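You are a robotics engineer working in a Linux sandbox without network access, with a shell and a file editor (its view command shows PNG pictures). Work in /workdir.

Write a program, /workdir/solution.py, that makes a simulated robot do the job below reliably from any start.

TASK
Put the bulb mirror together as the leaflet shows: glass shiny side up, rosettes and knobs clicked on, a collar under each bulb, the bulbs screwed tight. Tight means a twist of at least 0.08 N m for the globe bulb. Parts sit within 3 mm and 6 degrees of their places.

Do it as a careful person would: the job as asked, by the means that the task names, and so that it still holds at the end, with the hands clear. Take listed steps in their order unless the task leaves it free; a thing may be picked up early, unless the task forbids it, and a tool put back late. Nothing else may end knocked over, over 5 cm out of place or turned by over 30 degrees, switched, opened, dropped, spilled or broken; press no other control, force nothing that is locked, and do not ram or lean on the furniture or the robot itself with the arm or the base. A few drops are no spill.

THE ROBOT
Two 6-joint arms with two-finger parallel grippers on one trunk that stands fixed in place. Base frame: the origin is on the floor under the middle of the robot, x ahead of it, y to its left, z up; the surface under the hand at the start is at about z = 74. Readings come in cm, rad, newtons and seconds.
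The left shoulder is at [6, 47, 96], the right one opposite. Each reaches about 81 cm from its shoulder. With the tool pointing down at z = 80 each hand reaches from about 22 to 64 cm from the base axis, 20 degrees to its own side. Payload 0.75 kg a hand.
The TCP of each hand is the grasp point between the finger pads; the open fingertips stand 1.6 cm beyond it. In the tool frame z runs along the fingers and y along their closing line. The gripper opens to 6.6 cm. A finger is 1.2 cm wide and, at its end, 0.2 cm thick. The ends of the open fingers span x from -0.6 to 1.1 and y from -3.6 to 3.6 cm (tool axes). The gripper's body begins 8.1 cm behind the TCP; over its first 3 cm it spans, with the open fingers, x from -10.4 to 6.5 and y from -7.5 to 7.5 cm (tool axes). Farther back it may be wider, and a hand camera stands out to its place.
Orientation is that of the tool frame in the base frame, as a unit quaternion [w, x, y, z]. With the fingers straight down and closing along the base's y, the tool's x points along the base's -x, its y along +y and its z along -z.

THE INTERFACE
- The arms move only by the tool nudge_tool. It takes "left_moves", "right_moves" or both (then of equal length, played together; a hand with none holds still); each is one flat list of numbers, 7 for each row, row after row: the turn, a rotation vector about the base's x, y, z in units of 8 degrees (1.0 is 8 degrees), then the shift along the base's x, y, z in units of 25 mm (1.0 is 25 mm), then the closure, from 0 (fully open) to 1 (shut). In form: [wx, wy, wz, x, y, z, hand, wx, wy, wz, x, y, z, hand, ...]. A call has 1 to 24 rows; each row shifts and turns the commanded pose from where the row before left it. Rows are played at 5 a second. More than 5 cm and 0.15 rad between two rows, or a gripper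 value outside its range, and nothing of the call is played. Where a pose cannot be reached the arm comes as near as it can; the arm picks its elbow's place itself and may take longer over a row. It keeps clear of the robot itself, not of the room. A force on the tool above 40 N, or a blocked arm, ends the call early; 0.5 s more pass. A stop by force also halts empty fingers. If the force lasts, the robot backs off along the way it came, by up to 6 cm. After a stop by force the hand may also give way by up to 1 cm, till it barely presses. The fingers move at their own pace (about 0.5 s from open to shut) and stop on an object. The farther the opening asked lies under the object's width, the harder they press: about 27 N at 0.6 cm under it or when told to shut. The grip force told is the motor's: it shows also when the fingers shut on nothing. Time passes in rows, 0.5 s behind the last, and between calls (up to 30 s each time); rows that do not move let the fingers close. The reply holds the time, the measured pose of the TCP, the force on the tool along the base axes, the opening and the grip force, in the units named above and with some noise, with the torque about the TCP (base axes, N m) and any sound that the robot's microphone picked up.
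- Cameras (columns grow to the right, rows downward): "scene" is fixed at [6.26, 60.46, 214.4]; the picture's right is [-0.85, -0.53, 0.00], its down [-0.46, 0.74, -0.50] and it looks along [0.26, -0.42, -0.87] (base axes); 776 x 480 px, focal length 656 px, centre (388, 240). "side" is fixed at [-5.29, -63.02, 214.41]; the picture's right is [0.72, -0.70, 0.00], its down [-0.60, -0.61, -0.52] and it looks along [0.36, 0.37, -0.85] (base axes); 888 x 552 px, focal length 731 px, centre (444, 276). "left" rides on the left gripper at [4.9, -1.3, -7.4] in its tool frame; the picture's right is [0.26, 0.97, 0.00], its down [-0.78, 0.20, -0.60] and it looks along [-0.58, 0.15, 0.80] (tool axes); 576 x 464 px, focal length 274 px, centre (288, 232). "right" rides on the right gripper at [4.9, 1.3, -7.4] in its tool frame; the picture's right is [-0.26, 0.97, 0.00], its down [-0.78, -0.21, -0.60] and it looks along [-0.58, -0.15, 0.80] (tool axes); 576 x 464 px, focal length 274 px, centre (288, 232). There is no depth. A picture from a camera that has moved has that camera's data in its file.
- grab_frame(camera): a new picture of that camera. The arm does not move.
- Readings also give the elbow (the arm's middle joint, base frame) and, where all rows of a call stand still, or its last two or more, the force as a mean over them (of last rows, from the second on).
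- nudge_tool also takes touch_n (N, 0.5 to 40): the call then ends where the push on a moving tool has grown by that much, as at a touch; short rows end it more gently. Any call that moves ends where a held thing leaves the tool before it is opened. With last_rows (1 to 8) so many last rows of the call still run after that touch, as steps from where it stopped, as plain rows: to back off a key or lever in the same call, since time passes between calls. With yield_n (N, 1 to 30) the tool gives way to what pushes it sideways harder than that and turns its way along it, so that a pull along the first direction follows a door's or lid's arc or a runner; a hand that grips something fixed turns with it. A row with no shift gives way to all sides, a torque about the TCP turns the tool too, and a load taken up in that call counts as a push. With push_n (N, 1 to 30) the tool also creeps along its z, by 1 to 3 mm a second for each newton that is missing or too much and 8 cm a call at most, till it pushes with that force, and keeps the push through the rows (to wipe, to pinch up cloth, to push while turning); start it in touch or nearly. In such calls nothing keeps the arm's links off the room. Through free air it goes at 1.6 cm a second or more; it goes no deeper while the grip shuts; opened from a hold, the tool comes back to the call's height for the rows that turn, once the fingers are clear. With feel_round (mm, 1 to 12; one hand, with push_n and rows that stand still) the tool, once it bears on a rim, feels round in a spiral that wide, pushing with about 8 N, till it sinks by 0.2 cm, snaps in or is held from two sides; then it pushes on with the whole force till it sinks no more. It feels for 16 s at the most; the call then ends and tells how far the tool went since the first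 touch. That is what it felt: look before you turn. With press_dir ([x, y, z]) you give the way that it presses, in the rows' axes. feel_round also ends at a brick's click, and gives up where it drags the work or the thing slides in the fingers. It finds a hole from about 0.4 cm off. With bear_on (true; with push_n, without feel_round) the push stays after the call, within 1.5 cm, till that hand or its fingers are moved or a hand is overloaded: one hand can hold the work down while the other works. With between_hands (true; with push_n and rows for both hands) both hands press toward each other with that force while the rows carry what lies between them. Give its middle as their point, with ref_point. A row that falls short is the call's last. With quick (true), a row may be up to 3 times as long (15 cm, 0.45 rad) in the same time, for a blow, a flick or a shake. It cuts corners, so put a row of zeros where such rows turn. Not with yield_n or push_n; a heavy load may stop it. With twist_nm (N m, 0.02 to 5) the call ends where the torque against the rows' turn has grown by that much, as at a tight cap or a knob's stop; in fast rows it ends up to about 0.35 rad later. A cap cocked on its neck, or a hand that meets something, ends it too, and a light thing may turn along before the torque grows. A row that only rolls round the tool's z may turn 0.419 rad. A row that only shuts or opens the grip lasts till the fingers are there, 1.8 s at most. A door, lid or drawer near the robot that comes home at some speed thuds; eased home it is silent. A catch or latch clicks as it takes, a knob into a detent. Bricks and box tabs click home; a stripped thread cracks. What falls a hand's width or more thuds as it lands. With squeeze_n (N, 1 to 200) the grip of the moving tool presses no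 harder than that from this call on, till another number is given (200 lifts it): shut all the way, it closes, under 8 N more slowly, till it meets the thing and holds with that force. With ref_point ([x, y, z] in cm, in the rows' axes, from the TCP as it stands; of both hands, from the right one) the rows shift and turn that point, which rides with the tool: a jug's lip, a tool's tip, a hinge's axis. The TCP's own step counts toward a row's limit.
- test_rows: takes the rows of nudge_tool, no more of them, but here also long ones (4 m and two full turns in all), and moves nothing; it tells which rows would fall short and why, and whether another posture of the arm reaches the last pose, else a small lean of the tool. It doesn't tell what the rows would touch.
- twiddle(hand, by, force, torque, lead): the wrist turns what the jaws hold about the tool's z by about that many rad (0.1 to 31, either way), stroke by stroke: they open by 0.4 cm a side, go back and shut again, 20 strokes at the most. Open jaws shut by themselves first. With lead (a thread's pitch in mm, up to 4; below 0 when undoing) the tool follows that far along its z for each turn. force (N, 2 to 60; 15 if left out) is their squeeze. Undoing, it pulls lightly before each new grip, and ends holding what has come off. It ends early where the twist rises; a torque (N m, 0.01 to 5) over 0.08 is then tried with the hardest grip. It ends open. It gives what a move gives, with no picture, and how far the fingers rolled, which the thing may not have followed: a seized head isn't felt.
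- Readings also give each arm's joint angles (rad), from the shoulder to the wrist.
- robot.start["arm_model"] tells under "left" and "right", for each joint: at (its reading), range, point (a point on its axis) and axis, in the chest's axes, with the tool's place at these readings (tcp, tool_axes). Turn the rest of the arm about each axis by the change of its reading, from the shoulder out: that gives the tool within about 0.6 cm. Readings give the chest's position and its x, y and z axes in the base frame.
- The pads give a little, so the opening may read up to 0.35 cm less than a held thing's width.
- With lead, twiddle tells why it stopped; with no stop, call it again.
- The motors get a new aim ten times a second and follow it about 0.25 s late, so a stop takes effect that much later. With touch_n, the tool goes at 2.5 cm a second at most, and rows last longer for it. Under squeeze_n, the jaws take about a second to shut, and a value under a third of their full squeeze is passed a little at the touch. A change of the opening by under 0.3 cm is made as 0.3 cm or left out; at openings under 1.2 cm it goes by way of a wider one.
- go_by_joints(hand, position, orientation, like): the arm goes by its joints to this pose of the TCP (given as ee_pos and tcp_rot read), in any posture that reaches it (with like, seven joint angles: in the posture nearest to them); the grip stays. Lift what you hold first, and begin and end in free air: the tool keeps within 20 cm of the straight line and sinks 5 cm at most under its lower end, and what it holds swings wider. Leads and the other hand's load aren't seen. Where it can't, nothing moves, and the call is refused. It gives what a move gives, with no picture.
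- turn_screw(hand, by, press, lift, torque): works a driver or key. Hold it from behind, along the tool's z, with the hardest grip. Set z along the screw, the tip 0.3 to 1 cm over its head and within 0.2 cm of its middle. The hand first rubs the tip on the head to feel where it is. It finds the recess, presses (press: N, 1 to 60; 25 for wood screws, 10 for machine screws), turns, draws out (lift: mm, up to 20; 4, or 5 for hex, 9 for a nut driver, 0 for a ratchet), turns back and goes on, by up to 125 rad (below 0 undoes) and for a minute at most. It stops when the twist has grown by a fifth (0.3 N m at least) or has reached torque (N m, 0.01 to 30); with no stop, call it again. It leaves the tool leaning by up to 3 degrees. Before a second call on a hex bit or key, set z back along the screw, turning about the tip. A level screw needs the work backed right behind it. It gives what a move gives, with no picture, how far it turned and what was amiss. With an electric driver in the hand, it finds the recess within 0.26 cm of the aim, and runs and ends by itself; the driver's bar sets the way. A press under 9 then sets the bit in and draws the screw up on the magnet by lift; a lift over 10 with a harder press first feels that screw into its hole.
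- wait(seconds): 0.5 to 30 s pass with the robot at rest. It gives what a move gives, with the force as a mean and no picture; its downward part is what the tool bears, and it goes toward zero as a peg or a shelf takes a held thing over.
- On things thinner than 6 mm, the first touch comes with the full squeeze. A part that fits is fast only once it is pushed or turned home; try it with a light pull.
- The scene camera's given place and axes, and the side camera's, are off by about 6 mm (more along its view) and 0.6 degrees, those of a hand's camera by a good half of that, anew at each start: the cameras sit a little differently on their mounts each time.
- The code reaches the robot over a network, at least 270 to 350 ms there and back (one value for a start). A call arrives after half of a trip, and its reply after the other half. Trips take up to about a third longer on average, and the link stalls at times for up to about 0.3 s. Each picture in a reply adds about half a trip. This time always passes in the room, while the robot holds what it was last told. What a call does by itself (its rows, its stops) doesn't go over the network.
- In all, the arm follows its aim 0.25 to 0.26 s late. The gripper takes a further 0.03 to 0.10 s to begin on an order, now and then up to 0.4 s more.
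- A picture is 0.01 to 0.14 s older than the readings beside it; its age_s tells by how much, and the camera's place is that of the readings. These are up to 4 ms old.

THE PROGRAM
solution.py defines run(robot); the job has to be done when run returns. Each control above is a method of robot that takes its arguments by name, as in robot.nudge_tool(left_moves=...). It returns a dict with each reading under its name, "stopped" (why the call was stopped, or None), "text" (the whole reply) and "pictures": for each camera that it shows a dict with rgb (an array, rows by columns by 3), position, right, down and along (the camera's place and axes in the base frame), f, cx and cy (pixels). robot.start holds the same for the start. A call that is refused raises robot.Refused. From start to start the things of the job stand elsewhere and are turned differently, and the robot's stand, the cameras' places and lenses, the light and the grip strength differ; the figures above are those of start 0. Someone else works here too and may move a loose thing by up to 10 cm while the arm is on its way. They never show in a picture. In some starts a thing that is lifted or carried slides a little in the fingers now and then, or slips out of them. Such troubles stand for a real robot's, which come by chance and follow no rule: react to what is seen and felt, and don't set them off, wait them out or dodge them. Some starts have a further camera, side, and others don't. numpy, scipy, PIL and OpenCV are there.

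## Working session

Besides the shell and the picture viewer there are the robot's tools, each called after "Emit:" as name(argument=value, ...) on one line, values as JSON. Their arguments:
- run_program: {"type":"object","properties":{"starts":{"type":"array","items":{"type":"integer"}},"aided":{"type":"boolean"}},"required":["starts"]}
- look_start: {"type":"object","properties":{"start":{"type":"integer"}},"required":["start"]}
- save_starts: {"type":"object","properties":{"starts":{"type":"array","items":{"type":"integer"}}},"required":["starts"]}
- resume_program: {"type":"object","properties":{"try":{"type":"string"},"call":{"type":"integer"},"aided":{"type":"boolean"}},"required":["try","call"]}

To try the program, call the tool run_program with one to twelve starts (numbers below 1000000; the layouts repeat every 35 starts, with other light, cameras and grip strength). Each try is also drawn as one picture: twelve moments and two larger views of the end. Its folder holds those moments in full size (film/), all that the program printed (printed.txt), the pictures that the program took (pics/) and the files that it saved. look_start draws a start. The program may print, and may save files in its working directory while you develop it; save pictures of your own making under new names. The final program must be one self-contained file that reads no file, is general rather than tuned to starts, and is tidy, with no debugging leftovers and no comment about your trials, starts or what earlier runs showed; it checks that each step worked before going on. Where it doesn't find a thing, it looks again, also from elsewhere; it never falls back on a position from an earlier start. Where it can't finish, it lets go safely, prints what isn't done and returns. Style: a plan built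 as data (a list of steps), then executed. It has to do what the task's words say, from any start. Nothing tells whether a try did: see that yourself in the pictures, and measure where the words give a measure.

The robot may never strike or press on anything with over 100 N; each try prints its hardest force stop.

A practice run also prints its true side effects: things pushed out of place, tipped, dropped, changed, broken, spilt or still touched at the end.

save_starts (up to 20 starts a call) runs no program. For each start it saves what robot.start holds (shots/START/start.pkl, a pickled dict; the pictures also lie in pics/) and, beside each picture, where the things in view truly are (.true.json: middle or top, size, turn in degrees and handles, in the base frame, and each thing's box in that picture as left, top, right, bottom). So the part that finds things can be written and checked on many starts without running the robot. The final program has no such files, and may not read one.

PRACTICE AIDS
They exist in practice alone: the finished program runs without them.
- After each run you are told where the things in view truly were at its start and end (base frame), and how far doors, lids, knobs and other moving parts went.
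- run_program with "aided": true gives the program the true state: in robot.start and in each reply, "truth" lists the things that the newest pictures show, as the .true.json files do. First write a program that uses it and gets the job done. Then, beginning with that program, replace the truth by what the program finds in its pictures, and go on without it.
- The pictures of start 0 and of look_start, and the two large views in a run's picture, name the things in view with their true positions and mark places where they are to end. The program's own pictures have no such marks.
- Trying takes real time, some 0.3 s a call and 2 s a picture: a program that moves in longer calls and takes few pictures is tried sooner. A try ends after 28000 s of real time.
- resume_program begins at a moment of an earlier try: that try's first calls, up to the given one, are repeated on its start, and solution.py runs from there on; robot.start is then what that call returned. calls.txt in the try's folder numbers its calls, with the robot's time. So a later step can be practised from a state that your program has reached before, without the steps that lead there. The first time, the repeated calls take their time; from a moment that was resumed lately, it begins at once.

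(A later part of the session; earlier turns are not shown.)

```bash
cd /workdir/dev; cat src/g_hands.py; cat src/j_plan.py
```

```text
# ---------------------------------------------------------------- moving about and looking

PARK = np.array([25, 55, 105])
SURE, UNSURE = .78, .77
CALIBRATION_LOOKS = [(-10, 2, 102, 0, 0, 0), (-10, 4, 92, 0, -10, 0), (-10, 10, 92, -50, 10, 0),
                     (-6, 16, 90, -70, 20, 0), (8, 12, 90, -30, 10, -90), (-12, -2, 88, -30, 15, 80)]
LEFT_LOOKS = [(-9, 32, 24, -10, 0, 0), (-9, 30, 22, -70, 0, 0), (5, 32, 32, 0, 0, 0), (5, 30, 28, -60, 0, 0),
              (-10, 38, 26, 40, 0, 0)]
RIGHT_LOOKS = [(-8, -33, 26, 0, 0, 0), (-8, -31, 24, 60, 0, 0), (6, -44, 28, -35, 0, 0), (6, -33, 28, 45, 0, 0),
               (20, -36, 28, -10, 5, 0), (20, -33, 28, 30, 10, 0), (16, -36, 26, 15, 30, 130), (10, -42, 27, 0, 20, -120)]
FRAME_LOOKS = [(-5, 6, 28, -20, 0, 0), (4, 8, 26, -70, 5, 0), (-5, -6, 28, 20, 0, 0), (4, -8, 26, 70, 5, 0)]
RIM_LOOKS = [(-17, 20, 26, -60, 0, 0), (-5, 50, 30, 20, 0, 0), (20, 32, 30, -10, 10, 0),
             (-17, -20, 26, 60, 0, 0), (-8, -52, 30, -30, 0, 0), (26, -40, 28, 0, 20, 0)]


class Hands:
    """Both arms, with what they know of the table."""

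    def __init__(self, robot):
        self.robot = robot
        self.arms = self.left, self.right = Arm(robot, "left"), Arm(robot, "right")
        self.eyes = Eyes(robot, {arm.name: arm for arm in self.arms})
        self.table = Table(self.eyes)
        self.first_place = None

    def travel(self, arm, q, speed=26.0):
        if q is None:
            raise Trouble(f"the {arm.name} arm cannot get there")
        if arm.astray and arm.pose.p[2] > 84:
            arm.jump(arm.joints)
        load = arm.load.solids if arm.load else []
        arm.follow(plan_way(arm, q, self.table.ground(), load)[1:], speed)

    def park(self, arm):
        place = PARK * (1, arm.side, 1)
        if norm(arm.pose.p - place) > 5:
            self.travel(arm, arm.solve(Pose(place, tool_axes(0))))

    def go(self, arm, q):
        """Takes one arm through free air to a posture, with the other one out of the way."""
        self.park(self.left if arm is self.right else self.right)
        self.travel(arm, q)

    def look(self, arm):
        return self.eyes.look(arm, lambda view: self.table.landmarks(view, [arm.load.seen_from(view.tool)] if arm.load else []))

    def look_round(self, looks):
        """Pictures of places (u, v) of the frame's axes, each from a distance, an azimuth, a lean and a roll."""
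        views = []
        for u, v, distance, *angles in looks:
            arm = self.left if v > 0 else self.right
            q = plan_look(arm, self.table.ground(), self.eyes.frame((u, v, 75.5)), distance, *np.array(angles) * DEG)
            if q is not None:
                arm.closure = arm.closure if arm.load else 0
                self.go(arm, q)
                views.append(self.look(arm))
        return views

    def calibrate_cameras(self):
        for arm in self.arms:
            for azimuth in (0, 25, -20):
                arm.jump(arm.solve(Pose((48, 56 * arm.side, 108), tool_axes(azimuth * DEG * arm.side, 55 * DEG))))
                views = []
                for width in (3.4, OPENING):
                    arm.grip(width)
                    views.append((self.eyes.grab(arm.name), arm.width))
                if self.eyes.calibrate_mount(arm, views):
                    break

    def calibrate_arms(self):
        """Finds the frame, then learns each arm's errors from pictures of it."""
        for place in find_frame(self.eyes.grab("scene")):
            self.eyes.guess_frame(place)
            self.table.assume_floor()
            if self.look_from(self.left, *CALIBRATION_LOOKS[0]).registered:
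                break
        for arm in self.arms:
            views = [self.look_from(arm, *look) for look in CALIBRATION_LOOKS[arm is self.left:]]
            if sum(view.registered for view in views) < 3:
                raise Trouble(f"the {arm.name} hand does not see the frame")
        self.first_place = self.eyes.frame.p

    def check_frame(self):
        """Looks at the frame, unless it has been seen since it was last touched."""
        arm = min(self.arms, key=lambda arm: arm.pose.p[2])
        for look in FRAME_LOOKS:
            if self.eyes.in_doubt and look[1] * arm.side > 0:
                self.look_round([look])
        if self.eyes.in_doubt:
            self.follow_frame()

    def follow_frame(self):
        """Finds the frame again, in case it has been moved."""
        self.eyes.doubt_frame(.7)
        if any(view.registered for view in self.look_round(FRAME_LOOKS[::2])):
            return
        for arm in self.arms:
            self.park(arm)
        for place in [*find_frame(self.eyes.grab("scene")), self.eyes.state[:3].copy()]:
            self.eyes.guess_frame(place)
            if sum(view.registered for view in self.look_round(FRAME_LOOKS)) > 1:
                return
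        raise Trouble("the frame cannot be found")

    def look_from(self, arm, u, v, z, azimuth, lean, roll):
        """A picture with the tool at a place over the frame, or as near to it as the arm comes with ease."""
        place = self.eyes.frame((u, v * arm.side, z))
        R = tool_axes(azimuth * DEG * arm.side, lean * DEG, -roll * DEG * arm.side)
        inward = unit((arm.shoulder - place) * (1, 1, 0))
        postures = (arm.solve(Pose(place + inward * back, R)) for back in range(40))
        self.go(arm, next((q for q in postures if q is not None and q[2] > .6), None))
        return self.look(arm)

    def map_table(self):
        """Finds the glass and the loose parts, and maps what stays put. Bulbs are in the way, so all are looked for now."""
        left, right = self.look_round(LEFT_LOOKS), self.look_round(RIGHT_LOOKS)
        frame, table = self.eyes.frame, self.table
        self.spot_glass(left)
        table.loose = self.spot(left, (ROSETTE, WHITE_KNOB, ORANGE_KNOB), 1) + self.spot(right, (COLLAR, BULB, STAND), -1)
        table.floor = map_floor(left + right, frame, table.solids())
        table.loose = [table.at_rest(part) for part in table.loose]
        if len(self.sure_parts(BULB)) < len(BULB_SLOTS):
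            self.search(BULB)
            table.floor = map_floor(left + right, frame, table.solids())

    def spot_glass(self, views):
        middle = self.eyes.frame.p[:2]
        guesses = find_glass(views, middle + (-22, 10), middle + (34, 58), GLASS_RACK_Z + GLASS_THICK)
        pose, share = fit_glass(views, guesses, (.4, .4, .15, .003, .003, .03))
        self.table.loose_glass = pose if share > .5 else None
        if share > .5 and self.table.rack is None:
            self.table.rack = Pose(pose.p * (1, 1, 0), pose.R)

    def spot(self, views, kinds, side):
        """The loose parts of these kinds in pictures of one side of the table (1 or -1), or of all of it (0)."""
        frame, mounted = self.eyes.frame, self.table.mounted()
        covers = [solid for part in mounted for solid in part.solids]
        views = [view.without(covers + [frame(solid) for solid in SOCKET_SOLIDS + sum(SEAT_SOLIDS, [])], 1) for view in views]
        low, high = frame.p[:2] + (-26, 17 if side > 0 else -62), frame.p[:2] + (35, -17 if side < 0 else 58)
        parts = [part for kind in kinds for part in find_parts(views, kind, frame, low, high)]
        loose = distinct(mounted + [part for part in parts if part.match > .5 and part.kind is not STAND])
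        return [part for part in parts if part in loose or part.kind is STAND]

    def look_near(self, point):
        """Two pictures of a point from close by."""
        u, v, _ = self.eyes.frame.inverse()(point)
        bearing = heading(point - (self.left if v > 0 else self.right).shoulder) / DEG
        return self.look_round([(u, v, 20, bearing + turn, 0, 0) for turn in (-35, 35)])

    def look_closer(self, part):
        """Replaces a part of which the pictures left a doubt by what near ones show, if they show it."""
        table, views = self.table, self.look_near(part.centre)
        table.loose.remove(part)
        seen = settle_on(views, part.kind, part.centre, self.eyes.frame, part.axis)
        if seen.match > .55:
            table.loose.append(table.at_rest(Part(seen.kind, seen.pose, max(seen.match, SURE))))

    def search(self, kind):
        """Looks again for the parts of a kind, ever more widely, till all that are still needed are found."""
        table, views = self.table, []
        side = -1 if kind in (COLLAR, BULB) else 1
        near, far = (LEFT_LOOKS, RIGHT_LOOKS)[::side]
        for looks, region in ((near, side), (FRAME_LOOKS, 0), (RIM_LOOKS + far, 0)):
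            views += self.look_round(looks)
            others = [part for part in table.loose if part.kind is not kind]
            found = distinct(self.spot(views, [kind], region) + [part for part in others if part.kind is not STAND])
            table.loose = others + [table.at_rest(part) for part in found if part.kind is kind]
            if len(self.sure_parts(kind)) >= len(table.missing(kind)):
                break

    def sure_parts(self, kind):
        """The loose parts of a kind, no more than are needed; while some are lacking, doubtful ones get a closer look."""
        needed = len(self.table.missing(kind))
        while True:
            parts = distinct([part for part in self.table.loose if part.kind is kind])[:needed]
            doubtful = [part for part in parts if part.match < SURE]
            if not doubtful:
                return parts
            self.look_closer(doubtful[0])


# ---------------------------------------------------------------- the plan

TRIES = 8


@dataclass(eq=False)
class Step:
    """Something to do, perhaps for a slot. done(table) tells whether it still holds; without, once is enough."""
    name: str
    action: object
    done: object = None
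    slot: Slot = None
    finished: bool = False

    def is_done(self, job):
        return self.done(job.table) if self.done else self.finished

    def carry_out(self, job):
        self.action(job, *[self.slot] * bool(self.slot))
        self.finished = True


def steps_for(slot):
    """A part is set in its place, and then made fast unless it is a collar."""
    name = f"the {slot.kind.name} at {slot.at}"
    steps = [Step(f"set {name}", Assembler.fit, lambda table: slot in table.placed, slot)]
    if slot.clicks:
        steps.append(Step(f"click on {name}", Assembler.press_home, lambda table: slot in table.fast, slot))
    if slot.kind is BULB:
        steps.append(Step(f"screw tight {name}", Assembler.tighten, lambda table: slot in table.fast, slot))
    return steps


def build_plan():
    """The leaflet's steps in order; far places come first, so that the hands never reach over a bulb."""
    return [Step("calibrate the cameras", Assembler.calibrate_cameras),
            Step("find the frame", Assembler.calibrate_arms),
            Step("map the table", Assembler.map_table),
            Step("bring the frame within reach", Assembler.draw_frame_nearer),
            Step("lay the glass", Assembler.lay_glass, Table.has_glass_on_frame),
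            Step("seat the glass", Assembler.seat_glass, lambda table: table.glass_seated),
            *(step for slot in ROSETTE_SLOTS + COLLAR_SLOTS for step in steps_for(slot)),
            Step("check the collars", Assembler.inspect),
            *(step for slot in BULB_SLOTS + KNOB_SLOTS for step in steps_for(slot))]


def execute(job, plan):
    """Always does the first step that is not done, till one fails too often.

    Whatever has gone wrong, the hands are freed and the table is looked over before the next try.
    """
    failures, troubled = Counter(), False
    while step := next((step for step in plan if not step.is_done(job)), None):
        if max(failures.values(), default=0) >= TRIES:
            break
        try:
            if troubled:
                job.recover(step.slot)
            step.carry_out(job)
            troubled = False
        except Exception as trouble:
            print(f"{step.name}: {trouble}")
            failures[step] += 1
            troubled = True


def run(robot):
    job, plan = Assembler(robot), build_plan()
    execute(job, plan)
    with suppress(Exception):
        job.stand_clear()
    left = [step.name for step in plan if not step.is_done(job)]
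    print("Not done: " + "; ".join(left) if left else "The mirror is put together.")
```

```bash
cd /workdir/dev; cat src/h_parts.py
```

```text
# ---------------------------------------------------------------- picking and placing

LEAST_TURNS, MOST_TURNS = 2.9, 4.4
EASY_REACH, MOST_DRAWN = 71.5, 4.1
SEEKING = [[np.zeros(3)] + [level((turn + radius) * 2 * np.pi / count) * radius for turn in range(count)]
           for radius, count in ((0, 1), (.15, 4), (.22, 5), (.3, 7))]


class Fitter(Hands):
    """Takes the loose parts to their slots."""

    hop = None

    def draw_frame_nearer(self):
        """Where a far pin lies at the limit of the arms' reach, draws the frame a little nearer by a socket."""
        for _ in range(3):
            self.check_frame()
            frame = self.eyes.frame
            beyond = [min(norm((frame((*at, 0)) - arm.shoulder)[:2]) for arm in self.arms) - EASY_REACH for at in PINS[:2]]
            way = min(1.2 * max(beyond), MOST_DRAWN - norm(frame.p - self.first_place))
            if way < .6:
                return
            socket = Pose(frame((*SOCKETS[4 + np.argmax(beyond)], PLATE_Z)))
            grip = side_grip(SOCKET, 10 * DEG, 1.8)
            poses = socket @ spun(grip.pose)
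            arm, best = self.easiest(poses, grip.opening, 20 * (1 - abs(poses.R[..., 1] @ frame.R[:, 0])))
            arm.closure = 1 - grip.opening / OPENING
            self.go(arm, arm.solve(poses[best].shifted(UP * 5)))
            arm.move(poses[best], speed=5)
            arm.aim(TIP, poses[best](TIP))
            arm.grip(0, 20)
            arm.grip(0, 200)
            start = arm.pose
            arm.move(start.shifted(-frame.R[:, 0] * min(way + 1, 3.5)), speed=3, loaded=True)
            self.eyes.guess_frame(self.eyes.state[:3] + (arm.pose.p - start.p) * (1, 1, 0))
            self.let_go(arm, grip.opening)

    def fit(self, slot):
        """Brings a part to its slot, by way of other places where one hand cannot do it."""
        table = self.table
        for _ in range(8):
            self.check_frame()
            parts = self.sure_parts(slot.kind)
            place = slot.pose(self.eyes.frame).p
            in_the_way = [part for part in parts if norm((part.centre - place)[:2]) < 2 * slot.kind.radius]
            for part in in_the_way:
                if norm((part.pose.p - place)[:2]) < .35 and part.pose.p[2] < slot.home + .35 and part.axis[2] > .99:
                    table.loose.remove(part)
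                    table.placed[slot] = slot.home
                    return
            self.hop = hop = self.next_hop(in_the_way or parts, slot)
            if hop.rolling:
                self.roll(hop)
            elif self.pick(hop):
                self.put(hop, [hop.site])
            if slot in table.placed:
                return
        raise Trouble(f"the {slot.kind.name} does not get to its place")

    def next_hop(self, parts, slot):
        """The first hop of the easiest route; the harder that is for a bulb, the more means are thought of."""
        table, arms = self.table, self.arms

        def harder_than(limit):
            return slot.kind is BULB and all(hop.cost > limit for hop in hops)

        hops = plan_hops(table, arms, parts, slot, grips_of(slot.kind))
        if harder_than(HARD_ROUTE):
            hops = plan_hops(table, arms, parts, slot, grips_of(BULB) + skew_grips())
        if harder_than(HARDEST_ROUTE):
            hops += [hop for part in parts if part.axis[2] < .6 for hop in plan_rolls(table, arms, part, slot)]
        if not hops:
            raise Trouble(f"no {slot.kind.name} is within reach")
        return min(hops, key=lambda hop: hop.cost)

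    def free_hands(self):
        """Puts aside what a hand still holds and draws both hands up; tells whether a part was put aside."""
        put_aside = False
        for arm in self.arms:
            if arm.load and arm.width > self.hop.grip.width - 1:
                put_aside = self.put_aside(self.hop)
            arm.load = None
            if arm.pose.p[2] < 88:
                self.let_go(arm, min(OPENING, arm.width + 1.2))
            arm.grip(OPENING, 200)
        return put_aside

    def put_aside(self, hop):
        """Sets the held part down at a free place, or else lowers it onto whatever is under it."""
        arm, table = hop.arm, self.table
        sites = [site for site in stopovers(table, table.ground(), hop.part.kind)
                 if site.slot not in (hop.goal, hop.site.slot or hop.goal)]
        sites += [Site(hop.part.pose)] * bool(hop.part.kind is not BULB or hop.part.axis[2] < .9)
        with suppress(Trouble):
            arm.move(arm.pose.shifted(UP * 2.5), speed=4, loaded=True)
        for drop in (0, .5, 1):
            with suppress(Trouble):
                if arm.load and arm.width > hop.grip.width - 1:
                    self.put(hop, [Site(site.pose.shifted(UP * drop), site.slot) for site in sites if not (drop and site.slot)])
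                    return not drop
        if arm.load and arm.width > hop.grip.width - 1:
            points = arm.pose(np.vstack([finger_points(arm.width), *arm.load.solids]))
            arm.move(arm.pose.shifted(-UP * (points[:, 2] - table.ground().around(points)[:, 0]).min()), speed=4, loaded=True)
        return False

    def way_in(self, arm, pose, opening, ground):
        """The direction from which the hand comes to a pose: partly along its fingers, where there is room."""
        slanted = unit(UP - pose.R[:, 2])
        costs = efforts(arm, stacked([pose.shifted(slanted * out) for out in (0, 1, 2, 3.5, 5, 7)]), ground, opening)
        return slanted if costs[1:].max() <= costs[0] + 1 else UP

    def reach_round(self, hop):
        """Brings the open fingers round a part and gives it as seen. If it lies otherwise than was thought, only notes that."""
        arm, part, grip, table = hop.arm, hop.part, hop.grip, self.table
        hold = Pose(R=rot_z(hop.spin)) @ grip.pose
        way = self.way_in(arm, part.pose @ hold, grip.opening, table.ground(without=part))
        arm.closure = 1 - grip.opening / OPENING
        self.go(arm, arm.solve((part.pose @ hold).shifted(way * 6.5)))
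        view = self.look(arm)
        table.loose.remove(part)
        seen = self.find_again(view, part)
        pose = Pose(seen.pose.p, swing(part.axis, seen.axis) @ part.pose.R) @ hold
        elsewhere = norm(seen.centre - part.centre) > .7 or angle_between(seen.axis, part.axis) > 12 * DEG
        if elsewhere or not arm.chain([arm.pose, pose.shifted(way * 1.5), pose], arm.joints):
            table.loose.append(Part(seen.kind, seen.pose, UNSURE if elsewhere else 1.0))
            return None
        arm.move(pose.shifted(way * 1.5), speed=10)
        arm.move(pose, speed=4)
        arm.aim(TIP, pose(TIP), within=.14, tries=2)
        return seen

    def roll(self, hop):
        """Rolls a lying bulb to the hop's site, with the fingertips loosely round its globe."""
        arm, angle = hop.arm, wrap(heading(hop.site.pose.R[:, 2]) - heading(hop.part.axis))
        if bulb := self.reach_round(hop):
            arm.grip(2 * GLOBE_R + .8)
            arc = [rolled(bulb, angle * share) for share in (.25, .5, .75, 1)]
            arm.move(*(arm.pose.shifted(rolling_shift(arm.pose, bulb, step)) for step in arc), speed=1.5, loaded=True)
            self.let_go(arm, OPENING)
            self.table.loose.append(Part(BULB, arc[-1].pose, UNSURE))

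    def pick(self, hop):
        """Takes up a part, and tells whether it was where it was thought to be."""
        arm, part, grip, table = hop.arm, hop.part, hop.grip, self.table
        seen = self.reach_round(hop)
        if seen is None:
            return False
        arm.grip(0, 15 if part.kind is BULB else 20)
        if hop.goal.clicks:
            arm.grip(0, 200)
        if not grip.width - .8 < arm.width < (grip.width + grip.opening) / 2:
            raise Trouble(f"the fingers did not close on the {part.kind.name}")
        if part.kind is BULB and abs(part.pose.p[2] - MAT_Z) < .4 and part.axis[2] > .9:
            table.loose.append(Part(STAND, Pose((*seen.pose.p[:2], MAT_Z))))
        arm.load = between_fingers(seen.seen_from(arm.pose.inverse()), grip)
        arm.creep(arm.load.pose.p, arm.pose(arm.load.pose.p) + UP * 3.0, loaded=True)
        self.eyes.doubt_frame(.2 * (seen.pose.p[2] > PLATE_Z - .5))
        self.check_load(arm, grip)
        return True

    def find_again(self, view, part):
        """A part as a picture from close by shows it."""
        upright = part.axis[2] > .999
        tilt = .015 if upright or part.kind is BULB else .1
        spread = np.diag(np.array([.3, .3, .1 if upright else .25, tilt, tilt, tilt]) ** 2)
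        seen = fit_part([view], part, spread=spread, wobble=.02, reaches=(.6, .4, .3, .2, .12, .08),
                        by_shade=part.kind is not BULB)
        if seen.match < .45:
            raise Trouble(f"the {part.kind.name} is no longer where it was")
        return part_at(part.kind, seen.centre) if upright else seen

    def check_load(self, arm, grip, least=.35):
        """Sees how the part really sits in the fingers, and tells whether the picture bears that out."""
        if arm.width < grip.width - 1:
            raise Trouble(f"the {arm.load.kind.name} has slipped out")
        view = copy.copy(self.look(arm))
        view.hidden = np.zeros_like(view.hidden)
        seen = fit_load(view, arm.load, grip)
        if seen.match > least:
            arm.load = seen
        return seen.match > least

    def put(self, hop, sites):
        """Sets the held part down at the easiest of these sites, and into its slot if it has one."""
        arm, grip, table, kind = hop.arm, hop.grip, self.table, hop.part.kind
        for offsets in SEEKING:
            site, over = self.carry(arm, grip, sites)
            slot, seen = site.slot, self.check_load(arm, grip)
            arm.move(over(.9), speed=6)
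            if slot is None:
                arm.move(over(-.15), speed=3, loaded=True)
                break
            if not (self.check_load(arm, grip) or seen):
                raise Trouble(f"the {kind.name} cannot be made out in the fingers")
            arm.move(over(.6), speed=3)
            if self.set_in(arm, slot, offsets) and self.sits_in(arm, slot, grip):
                break
            arm.relax()
            arm.creep(arm.load.pose.p, arm.pose(arm.load.pose.p) * (1, 1, 0) + UP * (slot.top + 2.6), loaded=True)
            self.eyes.doubt_frame(.4)
            self.check_load(arm, grip)
            self.check_frame()
        else:
            raise Trouble(f"the {kind.name} does not go into its place")
        part = arm.load.seen_from(arm.pose)
        if slot is hop.goal:
            table.placed[slot] = slot.home + .25 * slot.clicks
        elif slot:
            table.loose.append(Part(kind, slot.pose(self.eyes.frame)))
        else:
            table.loose.append(table.at_rest(Part(kind, part.pose, 1.0 if part.axis[2] > .99 else UNSURE)))
        self.let_go(arm, grip.opening)
        if slot is hop.goal and slot.clicks and "snap" in arm.heard:
            table.make_fast(slot)
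        view = self.look(arm)
        if slot is hop.goal and slot not in table.fast:
            self.confirm(slot, [view])

    def carry(self, arm, grip, sites):
        """Takes the held part over the easiest of these sites; gives that, and the tool's pose for a height over it."""
        poses = stacked([site.pose @ spun(arm.load.pose.inverse()) for site in sites])
        if not sites or not np.isfinite(costs := efforts(arm, poses, self.table.ground(), grip.opening)).any():
            raise Trouble(f"the {arm.load.kind.name} cannot be set down as it is held")
        best = np.unravel_index(costs.argmin(), costs.shape)
        site, R, slot = sites[best[0]], poses[best].R, sites[best[0]].slot

        def over(height):
            goal = slot.pose(self.eyes.frame).shifted(UP * (slot.top - slot.home)) if slot else site.pose
            return pose_with(arm.load.pose.p, goal.p + UP * height, swing(R @ arm.load.axis, goal.R[:, 2]) @ R)

        self.go(arm, arm.solve(over(2.6)))
        return site, over

    def sits_in(self, arm, slot, grip):
        """Whether the held part may be let go: it has clicked, or the picture does not show it askew or beside its place."""
        if slot.kind is COLLAR or slot.clicks and "snap" in arm.heard:
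            return True
        arm.relax()
        if not self.check_load(arm, grip, .45):
            return True
        part = arm.load.seen_from(arm.pose)
        return norm((part.pose.p - slot.pose(self.eyes.frame).p)[:2]) < .45 and angle_between(part.axis, UP) < 12 * DEG

    def shows(self, slot, views, within):
        """Whether these pictures, or else new ones from close by, show a slot's part so near to where it should be."""
        return self.offset_in(slot, views) < within or self.offset_in(slot, self.look_near(slot.pose(self.eyes.frame).p)) < within

    def confirm(self, slot, views):
        """Makes sure that a slot's part is seen at its place; if not, it counts as missing again."""
        if not self.shows(slot, views, 1.0 if slot.kind is BULB else .5):
            self.table.vacate(slot)
            raise Trouble(f"the {slot.kind.name} is not at its place")

    def press_home(self, slot):
        """Presses with the shut fingers on a part that sits on its pin, till it clicks."""
        self.check_frame()
        part = Part(slot.kind, slot.pose(self.eyes.frame))
        poses = pose_with(TIP, part.pose(UP * (slot.kind.height + 1)), DOWNWARD)
        arm, best = self.easiest(poses, 0, 8 * (1 + DOWNWARD[:, 2, 2]))
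        arm.closure = 1
        self.go(arm, arm.solve(poses[best].shifted(UP * 2.5)))
        self.look(arm)
        top = slot.pose(self.eyes.frame)(UP * slot.kind.height)
        arm.move(pose_with(TIP, top + UP * 1.0, poses[best].R), speed=5)
        arm.aim(TIP, top + UP * .6)
        arm.heard = ""
        arm.creep(TIP, top - UP * .2, loaded=True)
        for _ in range(8):
            if "snap" not in arm.heard:
                arm.lean_on(TIP, -UP * 4)
        if "snap" in arm.heard:
            self.table.make_fast(slot)
        self.eyes.doubt_frame(.1)
        self.let_go(arm, 0)
        arm.grip(OPENING)
        if slot not in self.table.fast:
            self.confirm(slot, [self.look(arm)])
            raise Trouble(f"the {slot.kind.name} does not click")

    def easiest(self, poses, width, extra=0):
        """The arm that works best at one of these poses, and which pose that is."""
        costs = np.array([efforts(arm, poses, self.table.ground(), width) + extra for arm in self.arms])
        which, best = np.unravel_index(costs.argmin(), costs.shape)
        return self.arms[which], best

    def set_in(self, arm, slot, offsets):
        """Lowers the part onto its pin or into its hole, trying at these offsets from it; tells whether it went home."""
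        point, place = arm.load.pose.p, slot.pose(self.eyes.frame).shifted(UP * (slot.top - slot.home)).p
        arm.heard = ""

        def below(z):
            return arm.pose(point)[2] < z

        def near(target, distance):
            return norm((arm.pose(point) - target)[:2]) < distance

        def clicked():
            return slot.clicks and "snap" in arm.heard

        def entered():
            return clicked() or below(slot.top - .38)

        self.eyes.doubt_frame(.15)
        for offset in offsets:
            arm.hover(point, place + offset, .5)
            arm.dip(point, slot.top - .4)
            if slot.kind is BULB:
                arm.creep(point, place + offset - UP * .9, speed=2, loaded=True)
            for push in range(0 if slot.kind is BULB else 5):
                if not entered() and near(place + offset, .24) and (push < 3 or below(slot.top - .17)):
                    arm.lean_on(point, -UP * 3)
            if entered():
                break
            arm.dip(point, slot.top + .6)
        if not (clicked() or entered() and near(place, .55)):
            return False
        if not clicked() and not below(slot.home + .3):
            arm.creep(point, arm.pose(point) * (1, 1, 0) + UP * (slot.home - .35), loaded=True)
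        for _ in range(4 if slot.clicks else not below(slot.home + .2)):
            if not clicked() and not below(slot.home - .3):
                arm.lean_on(point, -UP * 4)
        return clicked() or below(slot.home + slot.slack) and not below(slot.home - .7)

    def let_go(self, arm, opening):
        """Opens the fingers and draws the hand up; where it catches on something, it tries again with them wide open."""
        arm.relax()
        part, arm.load = arm.load and arm.load.seen_from(arm.pose), None
        start = arm.pose
        for way in (self.way_in(arm, start, opening, self.table.ground(without=part)), UP, -start.R[:, 2]):
            arm.grip(opening, 200)
            arm.move(start.shifted(way * 5), speed=8, loaded=True)
            if norm(arm.pose.p - start.p - way * 5) < 2:
                return
            self.eyes.doubt_frame(.7)
            arm.move(start, speed=4, loaded=True)
            opening = OPENING
        raise Trouble(f"the {arm.name} hand does not come clear")

    def tighten(self, slot):
        """Turns a bulb clockwise till the twist has risen and the fingers slip on it, and sees that it has gone down."""
        table = self.table
        view = self.turn_bulb(slot)
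        while not feels_tight(table.strokes[slot]):
            view = self.turn_bulb(slot)
        if not self.shows(slot, [view], .45):
            table.placed[slot], table.strokes[slot] = (slot.home + TIGHT_Z) / 2, []
            raise Trouble("the bulb has not gone all the way down")
        table.make_fast(slot)

    def turn_bulb(self, slot):
        """Makes strokes on a bulb till it feels tight or the frame has crept; gives a picture taken afterward."""
        table = self.table
        self.check_frame()
        plan = plan_strokes(table, self.arms, slot)
        if plan is None:
            raise Trouble("no hand can turn the bulb")
        arm, grip, spins = plan
        turns = (spins[-1] - spins[0]) / (2 * np.pi)

        def at(spin):
            return Pose(self.eyes.frame((*slot.at, table.placed[slot])), rot_z(spin)) @ grip.pose

        def come_over():
            arm.closure = 1 - grip.opening / OPENING
            self.go(arm, arm.solve(at(spins[-1]).shifted(UP * 5.5)))

        def drawn_aside():
            return norm((arm.pose(GLOBE_PAD) - at(0)(GLOBE_PAD))[:2]) > .42

        come_over()
        if self.offset_in(slot, [self.look(arm)]) > 1:
            self.confirm(slot, [])
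            come_over()
        arm.move(at(spins[-1]), speed=7)
        while True:
            arm.aim(GLOBE_PAD, at(spins[-1])(GLOBE_PAD), within=.17, tries=1)
            arm.grip(0, 10)
            crept = drawn_aside()
            table.placed[slot] = max(TIGHT_Z + .01, table.placed[slot] - THREAD_PITCH * turns)
            arm.move(*map(at, spins[-2::-1]), speed=25, loaded=True)
            table.strokes[slot].append((turns, arm.twist))
            if crept or drawn_aside() or feels_tight(table.strokes[slot]):
                break
            arm.grip(grip.opening, 200)
            arm.move(*map(at, spins[1:]), speed=25)
        self.eyes.doubt_frame(.5 if crept else .2)
        self.let_go(arm, grip.opening)
        return self.look(arm)

    def offset_in(self, slot, views):
        """How far the pictures show a slot's part from where it should be; infinite if they do not show it."""
        part = Part(slot.kind, Pose(self.eyes.frame((*slot.at, self.table.placed[slot]))))
        bulbs = [other for other in self.table.mounted() if other.kind is BULB and norm(other.centre - part.centre) > .1]
        views = [view.without([solid for other in bulbs for solid in other.solids
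                               if norm(other.centre - view.pose.p) < norm(part.centre - view.pose.p)]) for view in views]
        seen = fit_part(views, Part(GLOBE, part.pose) if slot.kind is BULB else part, shift=.4, tilt=.02, wobble=.05)
        return norm((seen.centre - part.centre) * (1, 1, 1 if slot.kind is BULB else .6)) if seen.match > .35 else np.inf

    def inspect(self):
        """Looks at the parts that lie loose in their slots; those that are not there count as missing again."""
        views = [view for view in self.look_round(FRAME_LOOKS) if view.registered]
        if len(views) < 2:
            raise Trouble("the frame is not where it was")
        for slot in set(self.table.placed) - self.table.fast:
            with suppress(Trouble):
                self.confirm(slot, views)


def feels_tight(strokes):
    """Whether a bulb has had enough turns, and the twist of the last two strokes stands out from that of the others."""
    turns, twists = np.transpose(strokes)
    return turns.sum() > MOST_TURNS or turns.sum() > LEAST_TURNS and min(twists[-2:]) > np.median(twists[:-2]) + .11


def between_fingers(part, grip):
    """A part in the tool's frame, as the closed fingers centre and align it."""
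    axis = part.axis if part.kind is BULB and grip.width > 2 else part.axis * (1, 0, 1)
    return part_at(part.kind, part.centre * (1, 0, 1), axis)


def fit_load(view, load, grip):
    """How a picture of the hand's own camera shows a part in its fingers."""
    def fitted(guess, lean, twist):
        spread = np.kron(np.eye(2), view.tool.R) * np.array([.25, .04, .25, twist, lean, twist])
        seen = fit_part([view], guess.seen_from(view.tool), spread=spread @ spread.T, wobble=.01,
                        reaches=(.45, .3, .2, .12, .08, .06), by_shade=False)
        return seen.seen_from(view.tool.inverse())

    def best_of(guesses, lean, twist):
        fits = []
        for guess in guesses:
            fits.append(fitted(guess, lean, twist))
            if fits[0].match > .7:
                break
        return max(fits, key=lambda fit: fit.match - .3 * angle_between(fit.axis, load.axis)
                   - .1 * norm(fit.centre - load.centre))

    if load.kind is not BULB or grip.width < 2:
        return best_of([part_at(load.kind, load.centre + UP * slide, rot_y(turn) @ load.axis)
                        for slide in (0, .5, -.5) for turn in (0, .4, -.4)], .08, .01)
    slides = (0, 0, 0), (0, 0, .6), (-.6, 0, 0), (.6, 0, 0)
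    seen = best_of([part_at(BULB, load.centre + slide, load.axis) for slide in slides], .001, .001)
    for reach in (60 * DEG, 3 * DEG):
        turns = np.linspace(-reach, reach, 61)[:, None], np.linspace(-1, 1, 21) * min(reach, 20 * DEG)
        lean, twist = np.arctan2(seen.axis[0], seen.axis[2]) + turns[0], np.arcsin(seen.axis[1]) + turns[1]
        axes = (rot_y(lean) @ rot_x(-twist))[..., 2].reshape(-1, 3)
        change = np.arccos(np.clip(axes @ load.axis, -1, 1))
        evidence = neck_evidence(view, view.tool(seen.centre), axes @ view.tool.R.T)
        scores = evidence + 1.8 / (1 + (change / (7 * DEG)) ** 2) - .5 * change
        seen = fitted(part_at(BULB, seen.centre, axes[scores.argmax()]), .001, .001)
        seen.match *= evidence[scores.argmax()] > -.2
    return seen
```

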